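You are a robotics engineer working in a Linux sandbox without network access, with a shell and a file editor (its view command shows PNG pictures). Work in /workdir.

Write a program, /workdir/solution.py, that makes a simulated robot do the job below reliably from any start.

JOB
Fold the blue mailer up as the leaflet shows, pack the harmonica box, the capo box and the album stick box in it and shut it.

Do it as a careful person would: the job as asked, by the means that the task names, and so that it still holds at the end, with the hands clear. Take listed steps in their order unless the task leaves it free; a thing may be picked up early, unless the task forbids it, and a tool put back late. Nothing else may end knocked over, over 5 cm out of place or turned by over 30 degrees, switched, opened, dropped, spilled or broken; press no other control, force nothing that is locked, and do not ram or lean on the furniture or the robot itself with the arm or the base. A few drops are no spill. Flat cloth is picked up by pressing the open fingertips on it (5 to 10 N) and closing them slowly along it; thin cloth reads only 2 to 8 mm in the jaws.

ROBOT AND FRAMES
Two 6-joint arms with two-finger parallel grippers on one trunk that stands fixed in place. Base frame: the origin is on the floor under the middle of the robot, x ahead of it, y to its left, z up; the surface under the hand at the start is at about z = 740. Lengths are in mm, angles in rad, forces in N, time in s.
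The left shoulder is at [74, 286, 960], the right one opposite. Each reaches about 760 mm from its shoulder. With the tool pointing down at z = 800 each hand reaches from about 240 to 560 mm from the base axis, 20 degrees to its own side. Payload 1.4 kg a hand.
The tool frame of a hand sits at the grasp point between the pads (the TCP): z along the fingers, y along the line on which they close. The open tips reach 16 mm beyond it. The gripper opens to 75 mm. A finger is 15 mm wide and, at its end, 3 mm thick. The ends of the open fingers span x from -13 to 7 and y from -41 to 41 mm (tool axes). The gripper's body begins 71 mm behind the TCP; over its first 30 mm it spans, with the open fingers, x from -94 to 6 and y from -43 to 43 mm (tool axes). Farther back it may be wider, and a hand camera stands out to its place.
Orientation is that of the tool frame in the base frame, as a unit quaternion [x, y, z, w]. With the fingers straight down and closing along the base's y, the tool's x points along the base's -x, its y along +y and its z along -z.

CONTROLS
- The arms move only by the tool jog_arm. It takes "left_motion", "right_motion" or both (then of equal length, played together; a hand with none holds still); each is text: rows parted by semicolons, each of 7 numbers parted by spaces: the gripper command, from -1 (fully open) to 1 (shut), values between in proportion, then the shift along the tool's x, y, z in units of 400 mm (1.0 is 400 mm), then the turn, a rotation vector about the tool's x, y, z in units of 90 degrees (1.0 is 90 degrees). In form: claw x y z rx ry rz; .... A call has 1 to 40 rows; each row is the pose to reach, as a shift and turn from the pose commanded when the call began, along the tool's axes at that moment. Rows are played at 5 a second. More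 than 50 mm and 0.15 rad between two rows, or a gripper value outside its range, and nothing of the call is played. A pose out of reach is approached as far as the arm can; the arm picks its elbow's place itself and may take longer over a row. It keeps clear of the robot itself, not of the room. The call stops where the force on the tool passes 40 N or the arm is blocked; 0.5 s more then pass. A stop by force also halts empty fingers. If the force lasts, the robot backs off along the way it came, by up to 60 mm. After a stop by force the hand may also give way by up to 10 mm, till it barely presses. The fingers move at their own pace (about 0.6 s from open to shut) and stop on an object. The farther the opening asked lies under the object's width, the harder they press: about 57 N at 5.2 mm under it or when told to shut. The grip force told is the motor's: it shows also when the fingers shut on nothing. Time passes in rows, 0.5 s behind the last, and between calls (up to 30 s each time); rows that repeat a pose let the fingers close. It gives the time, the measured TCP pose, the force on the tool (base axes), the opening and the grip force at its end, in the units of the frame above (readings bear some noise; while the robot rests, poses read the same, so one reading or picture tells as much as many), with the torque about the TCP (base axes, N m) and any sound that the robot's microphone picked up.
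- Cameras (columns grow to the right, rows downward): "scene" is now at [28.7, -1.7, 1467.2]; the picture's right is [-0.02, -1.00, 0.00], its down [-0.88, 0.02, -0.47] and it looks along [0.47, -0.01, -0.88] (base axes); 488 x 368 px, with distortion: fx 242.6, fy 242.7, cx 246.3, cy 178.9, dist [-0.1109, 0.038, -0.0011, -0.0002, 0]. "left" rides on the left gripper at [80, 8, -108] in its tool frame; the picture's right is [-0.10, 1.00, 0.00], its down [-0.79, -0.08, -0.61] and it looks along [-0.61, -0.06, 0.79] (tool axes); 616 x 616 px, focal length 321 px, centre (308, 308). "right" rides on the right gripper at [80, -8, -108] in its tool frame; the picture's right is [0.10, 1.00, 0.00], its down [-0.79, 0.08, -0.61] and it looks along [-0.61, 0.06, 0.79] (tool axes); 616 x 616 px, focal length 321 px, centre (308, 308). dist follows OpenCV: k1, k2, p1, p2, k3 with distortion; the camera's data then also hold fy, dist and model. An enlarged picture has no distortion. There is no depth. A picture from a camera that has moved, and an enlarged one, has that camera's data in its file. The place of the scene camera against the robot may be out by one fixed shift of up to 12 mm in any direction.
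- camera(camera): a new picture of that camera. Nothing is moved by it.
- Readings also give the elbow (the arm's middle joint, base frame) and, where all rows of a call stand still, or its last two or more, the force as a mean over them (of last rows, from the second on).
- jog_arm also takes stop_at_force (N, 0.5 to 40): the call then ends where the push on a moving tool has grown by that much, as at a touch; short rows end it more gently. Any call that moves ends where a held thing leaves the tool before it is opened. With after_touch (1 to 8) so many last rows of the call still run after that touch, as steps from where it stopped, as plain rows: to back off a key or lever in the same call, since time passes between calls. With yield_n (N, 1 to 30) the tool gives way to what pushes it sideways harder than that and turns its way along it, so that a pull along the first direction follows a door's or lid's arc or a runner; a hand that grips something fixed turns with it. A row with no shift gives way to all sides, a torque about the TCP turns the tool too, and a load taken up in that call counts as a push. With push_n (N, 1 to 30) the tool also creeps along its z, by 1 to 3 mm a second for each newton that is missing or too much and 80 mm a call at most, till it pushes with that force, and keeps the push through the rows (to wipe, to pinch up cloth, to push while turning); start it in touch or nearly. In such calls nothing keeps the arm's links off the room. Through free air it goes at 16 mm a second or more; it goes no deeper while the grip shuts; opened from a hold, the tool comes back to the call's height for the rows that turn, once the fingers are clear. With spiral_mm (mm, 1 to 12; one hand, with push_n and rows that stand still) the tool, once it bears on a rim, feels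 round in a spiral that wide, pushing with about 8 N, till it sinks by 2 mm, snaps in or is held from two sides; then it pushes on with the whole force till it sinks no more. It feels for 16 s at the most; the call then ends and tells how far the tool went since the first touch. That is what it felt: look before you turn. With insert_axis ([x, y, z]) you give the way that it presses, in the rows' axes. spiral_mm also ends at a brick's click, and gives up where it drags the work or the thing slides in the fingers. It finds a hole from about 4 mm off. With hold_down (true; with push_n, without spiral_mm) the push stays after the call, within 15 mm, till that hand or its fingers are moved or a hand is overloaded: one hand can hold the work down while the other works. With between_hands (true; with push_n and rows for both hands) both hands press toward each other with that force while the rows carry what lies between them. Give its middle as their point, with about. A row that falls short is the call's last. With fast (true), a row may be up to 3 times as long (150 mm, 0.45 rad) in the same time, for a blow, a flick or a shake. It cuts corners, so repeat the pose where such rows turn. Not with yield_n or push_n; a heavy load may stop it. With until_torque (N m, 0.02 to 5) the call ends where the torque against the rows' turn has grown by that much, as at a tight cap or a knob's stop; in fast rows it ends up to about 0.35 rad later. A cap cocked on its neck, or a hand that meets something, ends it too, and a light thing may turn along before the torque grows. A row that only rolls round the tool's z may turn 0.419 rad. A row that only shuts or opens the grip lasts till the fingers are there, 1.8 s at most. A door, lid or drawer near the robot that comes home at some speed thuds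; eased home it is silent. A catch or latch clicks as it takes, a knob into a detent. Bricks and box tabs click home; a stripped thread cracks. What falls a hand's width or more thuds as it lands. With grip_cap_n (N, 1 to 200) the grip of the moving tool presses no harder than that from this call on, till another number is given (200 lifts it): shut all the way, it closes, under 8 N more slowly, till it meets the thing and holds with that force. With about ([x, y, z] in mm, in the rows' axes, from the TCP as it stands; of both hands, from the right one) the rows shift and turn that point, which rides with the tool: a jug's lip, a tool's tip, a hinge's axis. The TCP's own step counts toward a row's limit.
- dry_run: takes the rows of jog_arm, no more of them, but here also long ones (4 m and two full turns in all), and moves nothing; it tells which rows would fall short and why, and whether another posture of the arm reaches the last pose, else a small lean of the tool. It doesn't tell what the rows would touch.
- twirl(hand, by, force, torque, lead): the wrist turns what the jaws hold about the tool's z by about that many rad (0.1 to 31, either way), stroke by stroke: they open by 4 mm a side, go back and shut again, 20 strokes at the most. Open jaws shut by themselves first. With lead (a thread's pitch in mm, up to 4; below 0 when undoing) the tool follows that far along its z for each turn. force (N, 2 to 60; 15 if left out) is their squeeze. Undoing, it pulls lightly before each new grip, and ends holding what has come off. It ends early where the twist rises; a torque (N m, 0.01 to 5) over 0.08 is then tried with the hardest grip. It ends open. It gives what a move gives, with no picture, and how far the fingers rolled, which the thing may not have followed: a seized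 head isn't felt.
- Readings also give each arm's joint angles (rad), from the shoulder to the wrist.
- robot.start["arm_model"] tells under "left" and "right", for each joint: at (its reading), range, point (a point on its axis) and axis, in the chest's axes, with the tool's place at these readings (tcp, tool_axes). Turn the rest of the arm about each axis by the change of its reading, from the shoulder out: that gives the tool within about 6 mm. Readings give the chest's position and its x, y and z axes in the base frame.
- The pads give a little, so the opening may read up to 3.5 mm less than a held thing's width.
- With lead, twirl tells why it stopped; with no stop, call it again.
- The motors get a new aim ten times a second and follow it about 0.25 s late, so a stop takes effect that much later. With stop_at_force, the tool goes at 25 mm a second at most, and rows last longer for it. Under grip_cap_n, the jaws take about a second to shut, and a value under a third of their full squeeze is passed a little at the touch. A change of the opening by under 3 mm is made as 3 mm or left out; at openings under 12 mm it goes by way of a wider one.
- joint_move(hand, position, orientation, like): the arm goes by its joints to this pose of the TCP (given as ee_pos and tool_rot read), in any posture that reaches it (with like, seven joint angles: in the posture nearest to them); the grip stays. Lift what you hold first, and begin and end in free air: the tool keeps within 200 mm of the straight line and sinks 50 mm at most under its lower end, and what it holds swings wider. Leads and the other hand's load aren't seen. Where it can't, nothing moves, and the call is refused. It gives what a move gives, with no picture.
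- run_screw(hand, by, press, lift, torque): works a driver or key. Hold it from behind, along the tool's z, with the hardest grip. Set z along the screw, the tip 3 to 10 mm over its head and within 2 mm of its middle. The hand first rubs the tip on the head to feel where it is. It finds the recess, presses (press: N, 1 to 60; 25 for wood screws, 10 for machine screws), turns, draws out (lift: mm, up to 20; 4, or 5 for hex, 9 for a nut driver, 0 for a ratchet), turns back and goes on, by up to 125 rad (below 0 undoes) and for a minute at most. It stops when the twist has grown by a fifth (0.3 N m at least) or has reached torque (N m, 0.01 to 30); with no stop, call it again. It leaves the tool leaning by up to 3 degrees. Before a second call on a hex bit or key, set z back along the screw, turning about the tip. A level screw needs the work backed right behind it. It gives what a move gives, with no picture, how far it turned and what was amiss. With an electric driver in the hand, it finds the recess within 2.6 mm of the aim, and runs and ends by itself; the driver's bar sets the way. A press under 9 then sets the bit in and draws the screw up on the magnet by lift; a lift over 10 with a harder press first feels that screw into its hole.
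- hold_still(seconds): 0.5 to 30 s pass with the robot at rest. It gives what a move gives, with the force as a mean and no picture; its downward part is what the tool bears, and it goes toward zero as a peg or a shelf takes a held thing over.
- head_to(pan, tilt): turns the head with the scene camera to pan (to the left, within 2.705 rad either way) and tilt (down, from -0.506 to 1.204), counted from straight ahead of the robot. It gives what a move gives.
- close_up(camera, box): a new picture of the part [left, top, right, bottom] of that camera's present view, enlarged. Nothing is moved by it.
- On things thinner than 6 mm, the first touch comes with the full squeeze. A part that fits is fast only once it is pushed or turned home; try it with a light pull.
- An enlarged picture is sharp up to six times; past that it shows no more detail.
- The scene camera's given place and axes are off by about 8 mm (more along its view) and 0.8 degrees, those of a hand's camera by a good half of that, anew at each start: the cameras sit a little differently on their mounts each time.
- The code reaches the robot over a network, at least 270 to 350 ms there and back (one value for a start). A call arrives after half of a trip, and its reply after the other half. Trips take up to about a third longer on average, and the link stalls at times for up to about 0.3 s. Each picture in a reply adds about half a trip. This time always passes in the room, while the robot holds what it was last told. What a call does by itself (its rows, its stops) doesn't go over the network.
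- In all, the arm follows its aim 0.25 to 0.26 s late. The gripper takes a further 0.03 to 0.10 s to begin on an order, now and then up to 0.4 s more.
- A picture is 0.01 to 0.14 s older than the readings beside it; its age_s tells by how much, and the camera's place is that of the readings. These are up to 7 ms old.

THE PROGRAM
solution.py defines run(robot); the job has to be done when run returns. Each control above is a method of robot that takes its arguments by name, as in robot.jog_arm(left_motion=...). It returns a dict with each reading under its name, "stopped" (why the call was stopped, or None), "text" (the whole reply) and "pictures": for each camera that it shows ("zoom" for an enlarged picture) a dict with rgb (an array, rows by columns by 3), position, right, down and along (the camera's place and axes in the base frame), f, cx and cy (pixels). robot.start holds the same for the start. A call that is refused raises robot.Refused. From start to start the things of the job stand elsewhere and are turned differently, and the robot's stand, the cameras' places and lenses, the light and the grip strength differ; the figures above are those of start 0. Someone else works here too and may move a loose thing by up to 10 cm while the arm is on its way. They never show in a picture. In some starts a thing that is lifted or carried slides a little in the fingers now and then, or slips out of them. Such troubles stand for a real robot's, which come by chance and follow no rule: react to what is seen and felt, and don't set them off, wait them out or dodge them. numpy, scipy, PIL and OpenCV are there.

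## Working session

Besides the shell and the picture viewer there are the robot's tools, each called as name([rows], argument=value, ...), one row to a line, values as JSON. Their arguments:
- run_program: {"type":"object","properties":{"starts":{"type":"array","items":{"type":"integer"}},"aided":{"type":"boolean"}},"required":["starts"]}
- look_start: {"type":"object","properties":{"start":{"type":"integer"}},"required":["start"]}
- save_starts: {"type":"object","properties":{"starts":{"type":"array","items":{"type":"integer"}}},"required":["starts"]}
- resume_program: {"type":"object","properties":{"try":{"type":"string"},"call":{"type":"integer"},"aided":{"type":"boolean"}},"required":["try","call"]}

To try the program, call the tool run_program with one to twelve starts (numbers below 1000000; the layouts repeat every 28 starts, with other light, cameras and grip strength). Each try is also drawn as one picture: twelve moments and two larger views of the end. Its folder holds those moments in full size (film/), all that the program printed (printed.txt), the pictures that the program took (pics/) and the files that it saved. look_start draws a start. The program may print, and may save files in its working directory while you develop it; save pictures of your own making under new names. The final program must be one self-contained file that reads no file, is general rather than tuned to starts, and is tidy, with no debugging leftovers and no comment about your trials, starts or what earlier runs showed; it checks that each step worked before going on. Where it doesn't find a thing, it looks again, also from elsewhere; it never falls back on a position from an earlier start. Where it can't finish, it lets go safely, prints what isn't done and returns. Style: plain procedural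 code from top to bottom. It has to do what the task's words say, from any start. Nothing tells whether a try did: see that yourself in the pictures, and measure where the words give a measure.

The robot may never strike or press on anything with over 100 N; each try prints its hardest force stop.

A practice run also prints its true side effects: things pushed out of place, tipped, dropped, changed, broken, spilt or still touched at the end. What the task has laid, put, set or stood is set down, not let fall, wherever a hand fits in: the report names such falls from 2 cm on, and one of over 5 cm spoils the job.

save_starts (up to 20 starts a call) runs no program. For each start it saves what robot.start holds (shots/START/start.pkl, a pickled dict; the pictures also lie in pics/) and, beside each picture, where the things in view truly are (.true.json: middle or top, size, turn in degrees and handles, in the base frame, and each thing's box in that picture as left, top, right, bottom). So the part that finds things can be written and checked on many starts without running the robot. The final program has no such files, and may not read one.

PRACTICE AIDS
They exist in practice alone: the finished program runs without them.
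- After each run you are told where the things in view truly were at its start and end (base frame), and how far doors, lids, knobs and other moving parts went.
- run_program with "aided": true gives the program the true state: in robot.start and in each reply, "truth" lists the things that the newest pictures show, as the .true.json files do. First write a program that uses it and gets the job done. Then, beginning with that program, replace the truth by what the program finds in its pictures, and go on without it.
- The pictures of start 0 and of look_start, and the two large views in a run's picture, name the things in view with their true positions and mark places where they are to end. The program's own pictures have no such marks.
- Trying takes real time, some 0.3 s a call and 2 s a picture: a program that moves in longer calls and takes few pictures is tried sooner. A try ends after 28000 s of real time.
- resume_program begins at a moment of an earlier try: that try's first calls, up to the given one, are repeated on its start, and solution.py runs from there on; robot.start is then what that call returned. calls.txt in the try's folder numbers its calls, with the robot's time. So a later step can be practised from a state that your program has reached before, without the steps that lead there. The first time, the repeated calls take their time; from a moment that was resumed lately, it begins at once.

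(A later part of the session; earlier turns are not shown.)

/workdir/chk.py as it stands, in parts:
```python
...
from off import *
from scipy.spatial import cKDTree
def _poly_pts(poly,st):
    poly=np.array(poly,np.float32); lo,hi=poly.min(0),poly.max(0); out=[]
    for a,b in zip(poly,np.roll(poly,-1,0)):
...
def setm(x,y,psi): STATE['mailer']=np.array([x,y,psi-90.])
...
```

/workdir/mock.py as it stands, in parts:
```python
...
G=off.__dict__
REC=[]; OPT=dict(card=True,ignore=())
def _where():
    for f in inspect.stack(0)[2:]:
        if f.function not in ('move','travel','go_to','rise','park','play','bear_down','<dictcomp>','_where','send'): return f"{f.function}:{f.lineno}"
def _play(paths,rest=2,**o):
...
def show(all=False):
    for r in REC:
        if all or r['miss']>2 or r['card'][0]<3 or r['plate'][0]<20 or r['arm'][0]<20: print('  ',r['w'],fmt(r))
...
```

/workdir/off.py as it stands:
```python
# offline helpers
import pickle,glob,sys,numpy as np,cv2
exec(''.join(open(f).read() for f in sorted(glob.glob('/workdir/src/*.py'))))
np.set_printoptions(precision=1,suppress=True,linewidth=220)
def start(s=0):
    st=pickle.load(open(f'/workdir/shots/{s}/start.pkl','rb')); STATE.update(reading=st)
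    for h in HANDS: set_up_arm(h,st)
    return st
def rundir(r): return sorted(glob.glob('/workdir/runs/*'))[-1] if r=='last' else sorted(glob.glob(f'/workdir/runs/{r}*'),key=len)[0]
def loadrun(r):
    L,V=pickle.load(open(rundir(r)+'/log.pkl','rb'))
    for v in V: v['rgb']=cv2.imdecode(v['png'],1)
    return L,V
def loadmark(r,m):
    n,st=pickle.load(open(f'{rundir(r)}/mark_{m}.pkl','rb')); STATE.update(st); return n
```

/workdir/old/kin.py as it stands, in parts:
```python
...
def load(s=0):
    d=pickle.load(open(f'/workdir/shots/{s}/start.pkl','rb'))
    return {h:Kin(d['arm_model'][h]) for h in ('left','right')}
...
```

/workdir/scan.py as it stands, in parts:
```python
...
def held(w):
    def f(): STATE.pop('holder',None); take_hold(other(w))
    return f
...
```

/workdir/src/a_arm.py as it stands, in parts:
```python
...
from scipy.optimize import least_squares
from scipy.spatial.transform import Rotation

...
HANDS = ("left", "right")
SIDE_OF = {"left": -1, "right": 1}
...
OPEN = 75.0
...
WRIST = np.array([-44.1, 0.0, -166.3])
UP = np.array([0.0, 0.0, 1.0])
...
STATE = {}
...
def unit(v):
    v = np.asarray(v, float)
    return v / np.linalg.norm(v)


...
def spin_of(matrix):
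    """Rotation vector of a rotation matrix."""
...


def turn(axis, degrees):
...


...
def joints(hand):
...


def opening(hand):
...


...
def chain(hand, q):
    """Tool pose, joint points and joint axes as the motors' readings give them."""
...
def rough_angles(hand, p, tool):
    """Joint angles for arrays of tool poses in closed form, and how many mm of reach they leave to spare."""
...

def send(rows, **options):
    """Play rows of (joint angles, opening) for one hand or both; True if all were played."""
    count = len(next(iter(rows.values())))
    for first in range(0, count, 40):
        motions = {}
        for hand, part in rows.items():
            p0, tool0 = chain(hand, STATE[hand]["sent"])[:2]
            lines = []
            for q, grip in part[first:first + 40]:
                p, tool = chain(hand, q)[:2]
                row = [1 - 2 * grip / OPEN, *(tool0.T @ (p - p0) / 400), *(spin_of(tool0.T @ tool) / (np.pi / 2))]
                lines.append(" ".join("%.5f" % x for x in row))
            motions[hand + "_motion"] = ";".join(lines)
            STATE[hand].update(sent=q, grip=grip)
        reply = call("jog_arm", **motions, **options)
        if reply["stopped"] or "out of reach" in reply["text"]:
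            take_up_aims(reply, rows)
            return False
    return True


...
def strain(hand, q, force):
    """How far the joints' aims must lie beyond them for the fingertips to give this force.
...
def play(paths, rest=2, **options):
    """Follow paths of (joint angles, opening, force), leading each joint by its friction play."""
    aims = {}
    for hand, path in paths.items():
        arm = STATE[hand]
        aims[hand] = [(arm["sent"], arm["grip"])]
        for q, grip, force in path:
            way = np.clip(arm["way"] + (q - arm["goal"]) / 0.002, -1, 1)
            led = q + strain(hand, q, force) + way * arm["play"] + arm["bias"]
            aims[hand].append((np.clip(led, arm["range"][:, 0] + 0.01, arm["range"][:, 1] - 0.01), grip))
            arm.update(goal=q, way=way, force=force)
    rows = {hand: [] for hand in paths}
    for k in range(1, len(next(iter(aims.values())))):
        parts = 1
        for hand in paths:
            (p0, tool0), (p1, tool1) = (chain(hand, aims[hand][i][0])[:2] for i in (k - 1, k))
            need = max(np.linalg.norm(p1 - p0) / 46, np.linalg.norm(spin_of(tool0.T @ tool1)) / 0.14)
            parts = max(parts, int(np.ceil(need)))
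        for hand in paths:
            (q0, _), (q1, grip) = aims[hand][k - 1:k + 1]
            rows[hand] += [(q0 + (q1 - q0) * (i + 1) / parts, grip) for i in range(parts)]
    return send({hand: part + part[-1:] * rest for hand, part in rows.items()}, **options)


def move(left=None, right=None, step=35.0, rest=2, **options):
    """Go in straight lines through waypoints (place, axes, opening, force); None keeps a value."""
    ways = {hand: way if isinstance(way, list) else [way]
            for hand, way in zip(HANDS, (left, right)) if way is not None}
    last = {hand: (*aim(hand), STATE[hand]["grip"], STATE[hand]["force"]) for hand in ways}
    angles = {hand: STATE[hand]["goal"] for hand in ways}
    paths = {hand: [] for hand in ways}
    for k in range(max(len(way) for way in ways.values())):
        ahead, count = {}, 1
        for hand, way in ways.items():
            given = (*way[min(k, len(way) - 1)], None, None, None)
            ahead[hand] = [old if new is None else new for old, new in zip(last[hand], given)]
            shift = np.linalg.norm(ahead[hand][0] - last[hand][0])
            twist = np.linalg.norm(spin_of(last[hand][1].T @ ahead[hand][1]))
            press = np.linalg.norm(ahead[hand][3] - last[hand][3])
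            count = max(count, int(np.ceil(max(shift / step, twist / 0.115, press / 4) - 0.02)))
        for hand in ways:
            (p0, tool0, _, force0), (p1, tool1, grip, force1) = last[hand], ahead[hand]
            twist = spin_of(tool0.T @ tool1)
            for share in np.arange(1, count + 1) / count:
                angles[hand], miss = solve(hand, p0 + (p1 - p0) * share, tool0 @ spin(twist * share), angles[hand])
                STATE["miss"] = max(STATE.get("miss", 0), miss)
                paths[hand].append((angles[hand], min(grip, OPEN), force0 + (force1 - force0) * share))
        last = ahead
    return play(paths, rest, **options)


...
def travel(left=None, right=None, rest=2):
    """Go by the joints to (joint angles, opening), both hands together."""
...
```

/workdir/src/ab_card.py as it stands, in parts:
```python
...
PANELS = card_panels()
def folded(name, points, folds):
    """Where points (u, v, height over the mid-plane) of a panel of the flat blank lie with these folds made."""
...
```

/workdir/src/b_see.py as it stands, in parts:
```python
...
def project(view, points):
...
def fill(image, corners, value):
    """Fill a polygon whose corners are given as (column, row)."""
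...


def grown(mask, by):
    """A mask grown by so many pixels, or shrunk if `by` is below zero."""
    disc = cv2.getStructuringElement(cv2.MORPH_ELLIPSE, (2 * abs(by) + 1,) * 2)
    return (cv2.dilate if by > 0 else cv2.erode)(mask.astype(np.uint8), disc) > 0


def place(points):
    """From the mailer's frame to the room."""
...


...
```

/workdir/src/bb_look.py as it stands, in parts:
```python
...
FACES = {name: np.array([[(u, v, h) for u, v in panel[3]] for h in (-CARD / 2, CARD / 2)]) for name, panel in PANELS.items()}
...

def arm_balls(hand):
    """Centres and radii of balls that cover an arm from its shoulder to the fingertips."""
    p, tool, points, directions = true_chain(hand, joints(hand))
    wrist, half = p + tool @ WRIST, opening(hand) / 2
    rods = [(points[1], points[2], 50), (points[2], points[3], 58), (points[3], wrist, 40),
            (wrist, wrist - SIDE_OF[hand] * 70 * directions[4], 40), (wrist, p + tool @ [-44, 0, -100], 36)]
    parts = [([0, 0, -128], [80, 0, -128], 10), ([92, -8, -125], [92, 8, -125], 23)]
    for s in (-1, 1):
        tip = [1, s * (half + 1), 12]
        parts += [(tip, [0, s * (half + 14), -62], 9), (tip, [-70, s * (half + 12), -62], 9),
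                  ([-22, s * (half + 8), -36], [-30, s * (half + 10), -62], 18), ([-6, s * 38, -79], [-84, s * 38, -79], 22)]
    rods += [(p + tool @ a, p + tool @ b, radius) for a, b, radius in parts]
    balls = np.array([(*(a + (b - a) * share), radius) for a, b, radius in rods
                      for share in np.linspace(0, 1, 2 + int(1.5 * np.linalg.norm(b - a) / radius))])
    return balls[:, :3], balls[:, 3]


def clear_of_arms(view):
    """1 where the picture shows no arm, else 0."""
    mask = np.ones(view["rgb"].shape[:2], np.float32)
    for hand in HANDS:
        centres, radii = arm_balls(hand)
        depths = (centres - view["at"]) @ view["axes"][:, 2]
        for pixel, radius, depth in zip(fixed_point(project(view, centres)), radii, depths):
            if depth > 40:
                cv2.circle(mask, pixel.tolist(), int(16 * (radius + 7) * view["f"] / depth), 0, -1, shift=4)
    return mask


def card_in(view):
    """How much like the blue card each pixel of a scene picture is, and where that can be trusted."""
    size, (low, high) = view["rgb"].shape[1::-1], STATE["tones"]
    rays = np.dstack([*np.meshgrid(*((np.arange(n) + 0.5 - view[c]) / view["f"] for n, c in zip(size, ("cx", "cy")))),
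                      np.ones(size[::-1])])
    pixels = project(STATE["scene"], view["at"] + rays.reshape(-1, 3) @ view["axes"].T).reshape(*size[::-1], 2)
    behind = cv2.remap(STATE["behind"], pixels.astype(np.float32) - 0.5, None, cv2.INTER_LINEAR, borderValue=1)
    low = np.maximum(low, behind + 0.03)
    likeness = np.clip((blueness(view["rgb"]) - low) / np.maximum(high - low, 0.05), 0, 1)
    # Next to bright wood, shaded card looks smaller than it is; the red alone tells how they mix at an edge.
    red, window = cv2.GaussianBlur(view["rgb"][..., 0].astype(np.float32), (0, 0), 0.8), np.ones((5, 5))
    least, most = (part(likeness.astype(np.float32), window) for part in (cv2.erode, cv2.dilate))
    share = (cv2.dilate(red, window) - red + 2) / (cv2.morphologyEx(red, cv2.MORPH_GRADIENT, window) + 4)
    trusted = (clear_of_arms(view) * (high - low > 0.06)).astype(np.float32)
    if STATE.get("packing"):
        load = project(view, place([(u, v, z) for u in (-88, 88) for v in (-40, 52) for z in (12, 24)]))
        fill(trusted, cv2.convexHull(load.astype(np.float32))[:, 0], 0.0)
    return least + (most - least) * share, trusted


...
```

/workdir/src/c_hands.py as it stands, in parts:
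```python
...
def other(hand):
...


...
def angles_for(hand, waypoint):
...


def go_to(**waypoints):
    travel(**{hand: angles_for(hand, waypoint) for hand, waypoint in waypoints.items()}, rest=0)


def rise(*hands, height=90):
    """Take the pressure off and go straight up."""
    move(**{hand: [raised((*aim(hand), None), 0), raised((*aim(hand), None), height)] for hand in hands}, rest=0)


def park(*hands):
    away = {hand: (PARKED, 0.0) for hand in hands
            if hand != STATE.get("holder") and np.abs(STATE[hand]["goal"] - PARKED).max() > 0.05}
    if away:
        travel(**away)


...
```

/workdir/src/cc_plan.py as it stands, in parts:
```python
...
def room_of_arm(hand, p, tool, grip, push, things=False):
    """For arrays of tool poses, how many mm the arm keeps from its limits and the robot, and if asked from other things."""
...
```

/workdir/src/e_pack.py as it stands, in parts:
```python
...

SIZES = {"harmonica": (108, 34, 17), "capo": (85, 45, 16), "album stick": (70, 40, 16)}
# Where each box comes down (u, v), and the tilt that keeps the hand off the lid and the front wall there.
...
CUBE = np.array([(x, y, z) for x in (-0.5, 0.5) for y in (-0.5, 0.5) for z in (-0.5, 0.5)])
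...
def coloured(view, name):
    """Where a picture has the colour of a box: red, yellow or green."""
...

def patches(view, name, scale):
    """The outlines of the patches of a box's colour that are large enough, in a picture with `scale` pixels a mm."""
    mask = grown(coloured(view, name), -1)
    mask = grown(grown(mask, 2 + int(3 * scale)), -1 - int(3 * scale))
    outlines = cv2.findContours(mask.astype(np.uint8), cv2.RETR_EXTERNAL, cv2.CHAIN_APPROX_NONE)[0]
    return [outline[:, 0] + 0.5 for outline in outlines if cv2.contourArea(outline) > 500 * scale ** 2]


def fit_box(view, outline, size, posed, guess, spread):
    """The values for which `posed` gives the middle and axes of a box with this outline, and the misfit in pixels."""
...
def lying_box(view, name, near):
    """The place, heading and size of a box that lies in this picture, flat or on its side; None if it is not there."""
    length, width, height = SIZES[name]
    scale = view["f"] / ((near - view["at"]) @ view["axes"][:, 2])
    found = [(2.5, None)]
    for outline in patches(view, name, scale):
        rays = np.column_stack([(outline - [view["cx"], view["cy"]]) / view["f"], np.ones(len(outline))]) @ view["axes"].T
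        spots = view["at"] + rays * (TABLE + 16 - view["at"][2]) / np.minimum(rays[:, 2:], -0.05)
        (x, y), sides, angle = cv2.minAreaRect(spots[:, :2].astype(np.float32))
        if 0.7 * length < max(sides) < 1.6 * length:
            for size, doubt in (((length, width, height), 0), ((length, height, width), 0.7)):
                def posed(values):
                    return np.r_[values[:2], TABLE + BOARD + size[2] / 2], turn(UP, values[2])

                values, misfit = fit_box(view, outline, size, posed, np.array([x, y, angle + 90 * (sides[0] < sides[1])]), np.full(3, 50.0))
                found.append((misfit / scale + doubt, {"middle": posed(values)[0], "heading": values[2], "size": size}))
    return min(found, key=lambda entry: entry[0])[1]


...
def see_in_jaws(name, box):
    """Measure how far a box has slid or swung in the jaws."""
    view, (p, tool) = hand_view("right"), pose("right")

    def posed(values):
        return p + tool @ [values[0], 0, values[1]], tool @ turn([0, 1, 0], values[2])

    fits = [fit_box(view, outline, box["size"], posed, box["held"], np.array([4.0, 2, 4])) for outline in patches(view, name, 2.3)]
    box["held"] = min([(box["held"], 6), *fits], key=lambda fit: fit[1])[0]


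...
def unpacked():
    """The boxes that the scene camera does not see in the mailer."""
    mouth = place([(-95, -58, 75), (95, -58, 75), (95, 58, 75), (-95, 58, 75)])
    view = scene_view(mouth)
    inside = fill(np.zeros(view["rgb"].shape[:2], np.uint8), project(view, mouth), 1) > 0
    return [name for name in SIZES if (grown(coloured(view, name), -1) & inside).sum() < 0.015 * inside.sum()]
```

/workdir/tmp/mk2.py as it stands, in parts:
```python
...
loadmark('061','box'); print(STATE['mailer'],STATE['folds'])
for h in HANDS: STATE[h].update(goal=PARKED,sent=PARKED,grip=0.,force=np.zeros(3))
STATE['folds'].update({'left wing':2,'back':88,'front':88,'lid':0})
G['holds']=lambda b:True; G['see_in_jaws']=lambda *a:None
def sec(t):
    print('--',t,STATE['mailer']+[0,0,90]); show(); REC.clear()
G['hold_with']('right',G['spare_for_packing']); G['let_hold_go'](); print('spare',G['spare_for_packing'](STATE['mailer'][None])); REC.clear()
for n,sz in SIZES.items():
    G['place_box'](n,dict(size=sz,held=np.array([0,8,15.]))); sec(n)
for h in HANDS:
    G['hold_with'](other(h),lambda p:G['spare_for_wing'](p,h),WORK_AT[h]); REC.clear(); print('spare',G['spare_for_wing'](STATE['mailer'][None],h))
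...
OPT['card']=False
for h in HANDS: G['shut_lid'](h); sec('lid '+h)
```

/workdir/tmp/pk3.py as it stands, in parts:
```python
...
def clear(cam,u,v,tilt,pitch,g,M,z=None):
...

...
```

View /workdir/tmp/m.png

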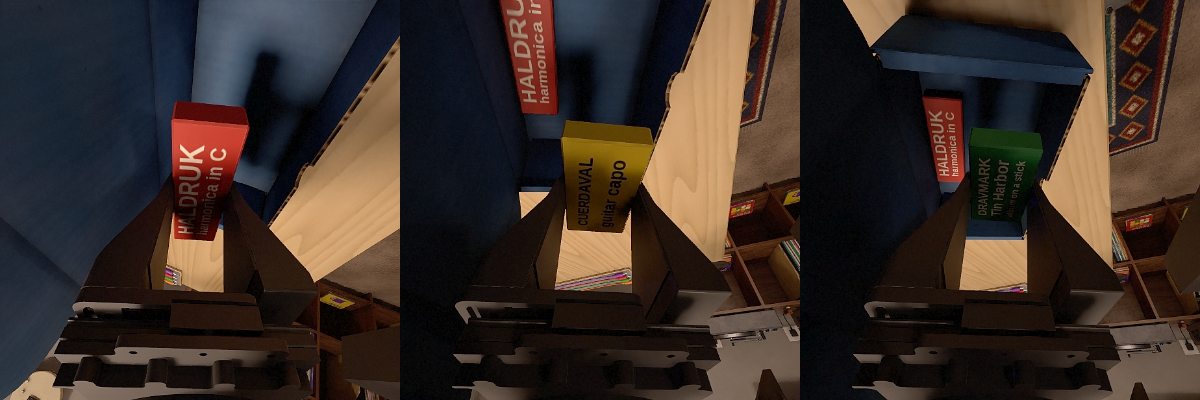

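```bash
cd /workdir && python3 - <<'E'
s=open('src/a_arm.py').read()
s=s.replace("from scipy.spatial.transform import Rotation","from scipy.spatial import cKDTree\nfrom scipy.spatial.distance import cdist\nfrom scipy.spatial.transform import Rotation")
s=s.replace('''def send(rows, **options):
    """Play rows of (joint angles, opening) for one hand or both; True if all were played."""
    count''','''def in_short_steps(aims):
    """Aims of (joint angles, opening) for one hand or both, with as many put between them as a row's limits need."""
    aims = {hand: [(STATE[hand]["sent"], None), *part] for hand, part in aims.items()}
    rows = {hand: [] for hand in aims}
    for k in range(1, len(next(iter(aims.values())))):
        parts = 1
        for hand in aims:
            (p0, tool0), (p1, tool1) = (chain(hand, aims[hand][i][0])[:2] for i in (k - 1, k))
            need = max(np.linalg.norm(p1 - p0) / 44, np.linalg.norm(spin_of(tool0.T @ tool1)) / 0.135)
            parts = max(parts, int(np.ceil(need)))
        for hand in aims:
            (q0, _), (q1, grip) = aims[hand][k - 1:k + 1]
            rows[hand] += [(q0 + (q1 - q0) * (i + 1) / parts, grip) for i in range(parts)]
    return rows


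def send(aims, **options):
    """Play aims of (joint angles, opening) for one hand or both; True if all were played."""
    rows = in_short_steps(aims)
    count''')
a=s.index('    aims = {}\n    for hand, path in paths.items():'); b=s.index('def move(')
s=s[:a]+'''    aims = {hand: [] for hand in paths}
    for hand, path in paths.items():
        arm = STATE[hand]
        for q, grip, force in path:
            way = np.clip(arm["way"] + (q - arm["goal"]) / 0.002, -1, 1)
            led = q + strain(hand, q, force) + way * arm["play"] + arm["bias"]
            aims[hand].append((np.clip(led, arm["range"][:, 0] + 0.01, arm["range"][:, 1] - 0.01), grip))
            arm.update(goal=q, way=way, force=force)
    return send({hand: part + part[-1:] * rest for hand, part in aims.items()}, **options)


'''+s[b:]
open('src/a_arm.py','w').write(s)

s=open('src/bb_look.py').read()
s=s.replace('''def arm_balls(hand):
    """Centres and radii of balls that cover an arm from its shoulder to the fingertips."""
    p, tool, points, directions = true_chain(hand, joints(hand))
    wrist, half = p + tool @ WRIST, opening(hand) / 2''','''def arm_balls(hand, q, grip):
    """Centres and radii of balls that cover an arm from its shoulder to the fingertips."""
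    p, tool, points, directions = true_chain(hand, q)
    wrist, half = p + tool @ WRIST, grip / 2''')
s=s.replace("centres, radii = arm_balls(hand)","centres, radii = arm_balls(hand, joints(hand), opening(hand))")
open('src/bb_look.py','w').write(s)

s=open('src/c_hands.py').read()
a=s.index('def go_to'); b=s.index('def rise')
s=s[:a]+'''def card_cloud():
    """Points all over the mailer's panels, in the room."""
    points = []
    for name in PANELS:
        rim = np.linspace(FACES[name][0], np.roll(FACES[name][0], -1, 0), 14).reshape(-1, 3)
        points.append(folded(name, np.linspace(rim, rim.mean(0), 5).reshape(-1, 3), STATE["folds"]))
    return place(np.vstack(points))


def detours(hand, ends):
    """Joint angles higher up, drawn in or farther out to the side than one of these, the nearest first."""
    foot, poses = STATE[hand]["point"][0], []
    steps = [(up, back, aside) for up in (0, 60, 120, 180) for back in (0, 60, 120) for aside in (0, 15, 30)]
    for up, back, aside in sorted(steps, key=lambda step: np.dot(step, [1, 1.1, 4]))[1:]:
        for p, tool, _, _ in (true_chain(hand, q) for q in ends):
            swing_out = turn(UP, -SIDE_OF[hand] * aside)
            poses.append((foot + swing_out @ (p - foot - back * unit((p - foot) * [1, 1, 0])) + up * UP, swing_out @ tool))
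    p, tool = map(np.array, zip(*poses))
    return rough_angles(hand, p, tool)[0][room_of_arm(hand, p, tool, OPEN, 0) > 0]


def way_round(hand, goal, grip):
    """Joint angles by which the arm has to go to keep off the mailer and the other arm; None if the direct way is free."""
    start, grip = STATE[hand]["goal"], max(grip, opening(hand))
    card, (others, sizes) = cKDTree(card_cloud()), arm_balls(other(hand), STATE[other(hand)]["goal"], opening(other(hand)))

    def gaps(q):
        centres, radii = arm_balls(hand, q, grip)
        return (card.query(centres)[0] - radii).min(), (cdist(centres, others) - radii[:, None] - sizes).min()

    def spare(*stops):
        legs = [np.linspace(a, b, 3 + int(np.abs(b - a).max() / 0.07)) for a, b in zip(stops, stops[1:])]
        return min((gaps(q) - needed).min() for q in np.vstack(legs))

    needed = np.min([gaps(start), gaps(goal), (22, 10)], axis=0) - 4
    best = spare(start, goal) + 2, None
    for q in detours(hand, (goal, start)) if best[0] < 2 else ():
        best = max(best, (spare(start, q, goal), q), key=lambda entry: entry[0])
        if best[0] > 0:
            break
    return best[1]


def travel_clear(goals, rest):
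    for hand, (q, grip) in goals.items():
        stop = way_round(hand, q, grip)
        if stop is not None:
            travel(**{hand: (stop, grip)}, rest=1)
    travel(**goals, rest=rest)


def go_to(**waypoints):
    travel_clear({hand: angles_for(hand, waypoint) for hand, waypoint in waypoints.items()}, 0)


'''+s[b:]
s=s.replace('''    if away:
        travel(**away)''','''    if away:
        travel_clear(away, 2)''')
open('src/c_hands.py','w').write(s)
E
cat > tmp/sj.py <<'E'
import sys; sys.path.insert(0,'/workdir')
from off import *
import off
start(0); L,V=loadrun('063'); loadmark('063','packed')
for v in V:
    if 'hand' in v and v['n'] in (554,619,653):
        name={554:'harmonica',619:'capo',653:'album stick'}[v['n']]; p,tool=v['arms']['right'][0][:2]
        def posed(values): return p + tool @ [values[0], 0, values[1]], tool @ turn([0, 1, 0], values[2])
        for o in patches(v,name,2.3): print(name,len(o),o.min(0),o.max(0),fit_box(v,o,SIZES[name],posed,np.array([-.8,9.3,15]),np.array([4.,2,4])))
        if v['n']==554: cv2.imwrite('tmp/m.png',np.hstack([v['rgb'],v['rgb']*coloured(v,name)[...,None]])[120:400,...,::-1])
E
python3 tmp/sj.py
```

```text
harmonica 717 [204.5 155.5] [385.5 369.5] (array([-4.9, 15.1, 14.6]), np.float64(10.605427361773492))
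capo 640 [248.5 185.5] [391.5 353.5] (array([-2.5, 14.9, 16.9]), np.float64(3.988550958442462))
album stick 451 [260.5 196.5] [375.5 340.5] (array([-0.9, 18.5, 14.6]), np.float64(0.5973893055785351))
```

```bash
cd /workdir && python3 - <<'E'
s=open('src/e_pack.py').read()
s=s.replace('''def patches(view, name, scale):
    """The outlines of the patches of a box's colour that are large enough, in a picture with `scale` pixels a mm."""
    mask = grown(coloured(view, name), -1)
''','''def patches(mask, scale):
    """The outlines of the patches of a mask that are large enough for a box, at `scale` pixels a mm."""
    mask = grown(mask, -1)
''')
s=s.replace("for outline in patches(view, name, scale):","for outline in patches(coloured(view, name), scale):")
s=s.replace('''    fits = [fit_box(view, outline, box["size"], posed, box["held"], np.array([4.0, 2, 4])) for outline in patches(view, name, 2.3)]
''','''    middle, held = posed(box["held"])
    mask = coloured(view, name) & hull_mask(view, middle + CUBE * np.add(box["size"], [30, 2, 20]) @ held.T)
    fits = [fit_box(view, outline, box["size"], posed, box["held"], np.array([4.0, 2, 4])) for outline in patches(mask, 2.3)]
''')
s=s.replace('''    inside = fill(np.zeros(view["rgb"].shape[:2], np.uint8), project(view, mouth), 1) > 0
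''','''    inside = hull_mask(view, mouth)
''')
open('src/e_pack.py','w').write(s)
s=open('src/b_see.py').read()
s=s.replace('''def grown(mask, by):''','''def hull_mask(view, points):
    """The part of a picture that the body spanned by these points covers."""
    hull = cv2.convexHull(project(view, points).astype(np.float32))[:, 0]
    return fill(np.zeros(view["rgb"].shape[:2], np.uint8), hull - 0.5, 1) > 0


def grown(mask, by):''')
open('src/b_see.py','w').write(s)
s=open('src/bb_look.py').read()
s=s.replace('''        load = project(view, place([(u, v, z) for u in (-88, 88) for v in (-40, 52) for z in (12, 24)]))
        fill(trusted, cv2.convexHull(load.astype(np.float32))[:, 0], 0.0)
''','''        trusted[hull_mask(view, place([(u, v, z) for u in (-88, 88) for v in (-40, 55) for z in (12, 24)]))] = 0
''')
open('src/bb_look.py','w').write(s)
s=open('tmp/sj.py').read()
s=s.replace("for o in patches(v,name,2.3)","m,h=posed([-.8,9.3,15])\n        for o in patches(coloured(v,name)&hull_mask(v,m+CUBE*np.add(SIZES[name],[30,2,20])@h.T),2.3)")
open('tmp/sj.py','w').write(s)
s=open('tmp/mk2.py').read()
a=s.index("G['holds']"); b=s.index("for h in HANDS:\n    G['hold_with']")
s=s[:a]+'''def sec(t):
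    print('--',t,STATE['mailer']+[0,0,90]); show(); REC.clear()
G['opening']=lambda h:STATE[h]['grip']
for M in ((370,35,-30),(340,95,-20)):
    setm(*M); t=time.time(); OPT['ignore']=('front',); G['take_hold']('right'); G['let_hold_go'](); print([r['w'] for r in REC],time.time()-t); sec('hold')
'''+s[b:]
s=s.replace("for h in HANDS: G['shut_lid'](h); sec('lid '+h)","G['shut_lid']('left'); sec('lid')")
open('tmp/mk2.py','w').write(s)
E
sed -i "s/'_where','send'/'_where','send','travel_clear','<genexpr>','insist'/" mock.py
python3 tmp/sj.py; python3 tmp/mk2.py | tail -n +2 | cut -c1-220
```

```text
harmonica 592 [258.5 155.5] [385.5 369.5] (array([-4.3, 14.9, 15.5]), np.float64(0.9379981412352836))
capo 640 [248.5 185.5] [391.5 353.5] (array([-2.5, 14.9, 16.9]), np.float64(3.988550958442462))
album stick 451 [260.5 196.5] [375.5 340.5] (array([-0.9, 18.5, 14.6]), np.float64(0.5973893055785351))
['take_hold:1441', 'take_hold:1441', 'take_hold:1442', 'take_hold:1444', 'take_hold:1447', 'press_down:1433', 'let_hold_go:1458', 'let_hold_go:1459', 'let_hold_go:1460', 'let_hold_go:1461', 'let_hold_go:1461'] 1.84929180
-- hold [370.  35. -30.]
   press_down:1433 miss 0 | jm 0.99 3 | card 15 fing right top | plate 16 cam* | arm 271 upper body
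['take_hold:1441', 'take_hold:1441', 'take_hold:1442', 'take_hold:1444', 'take_hold:1447', 'press_down:1433', 'let_hold_go:1458', 'let_hold_go:1459', 'let_hold_go:1460', 'let_hold_go:1461', 'let_hold_go:1461'] 1.58216500
-- hold [340.  95. -20.]
   press_down:1433 miss 0 | jm 1.1 3 | card 15 fing right top | plate 16 body* | arm 217 upper body
spare [72.3]
-- left wing [440.  95.   0.]
spare [61.8]
-- right wing [420. 170.   5.]
-- hold [410. 215.   5.]
   carry:1128 miss 0 | jm 0.54 6 | card -1 fing left front ear | plate 122 body | arm 522 body upper
[8.4] [array([20.1]), array([-146.8])]
-- flap [410. 215.   5.]
   fold_flap:1859 miss 0 | jm 0.21 4 | card -1.2 fing right wing | plate 107 j4 | arm 299 upper body
-- lid [410. 215.   5.]
```

```bash
cd /workdir && ls && wc -l src/* && cat e.py && cat build.py
```

```text
build.py
chk.py
dbg.py
e.py
e1.py
mock.py
mont.py
o.sh
off.py
old
pics
rect.py
runs
scan.py
shots
solution.py
src
start0
t.py
t2.py
t3.py
tl.py
tmp
tv.py
  376 src/a_arm.py
   50 src/ab_card.py
  319 src/b_see.py
  184 src/bb_look.py
  201 src/c_hands.py
   83 src/cc_plan.py
  384 src/d_fold.py
  192 src/e_pack.py
  117 src/f_shut.py
  156 src/g_main.py
 2062 total
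STEPS=[('cal',lambda:(survey(),true_mailer())),('bent',give_first_bends),('walls',fold_walls),('lears',lambda:fold_ears('left')),('rears',lambda:fold_ears('right')),('rside',lambda:lock_side('right')),('lside',lambda:lock_side('left')),('packed',pack),('wings',fold_wings),('shut',shut)]
def experiment():
    for k,(name,f) in enumerate(STEPS):
        if k<STATE.get('stage',0): continue
        f(); STATE['stage']=k+1; mark(name)
import sys,glob,pickle,zlib,base64
src=''.join(open(f).read() for f in sorted(glob.glob('/workdir/src/*.py')))
if len(sys.argv)>1 and sys.argv[1]!='final':
    res='None'
    if len(sys.argv)>2:
        d=sorted(glob.glob(f'/workdir/runs/{sys.argv[2]}*'),key=len)[0]
        b=open(f'{d}/mark_{sys.argv[3]}.pkl','rb').read()
        res=repr(base64.b64encode(zlib.compress(b)).decode()); print('try',d.split('/')[-1],'call',pickle.loads(b)[0])
    src+=open('/workdir/dbg.py').read()+f'RESUME={res}\n'+open(sys.argv[1]).read()
open('/workdir/solution.py','w').write(src)
compile(src,'solution.py','exec')
```

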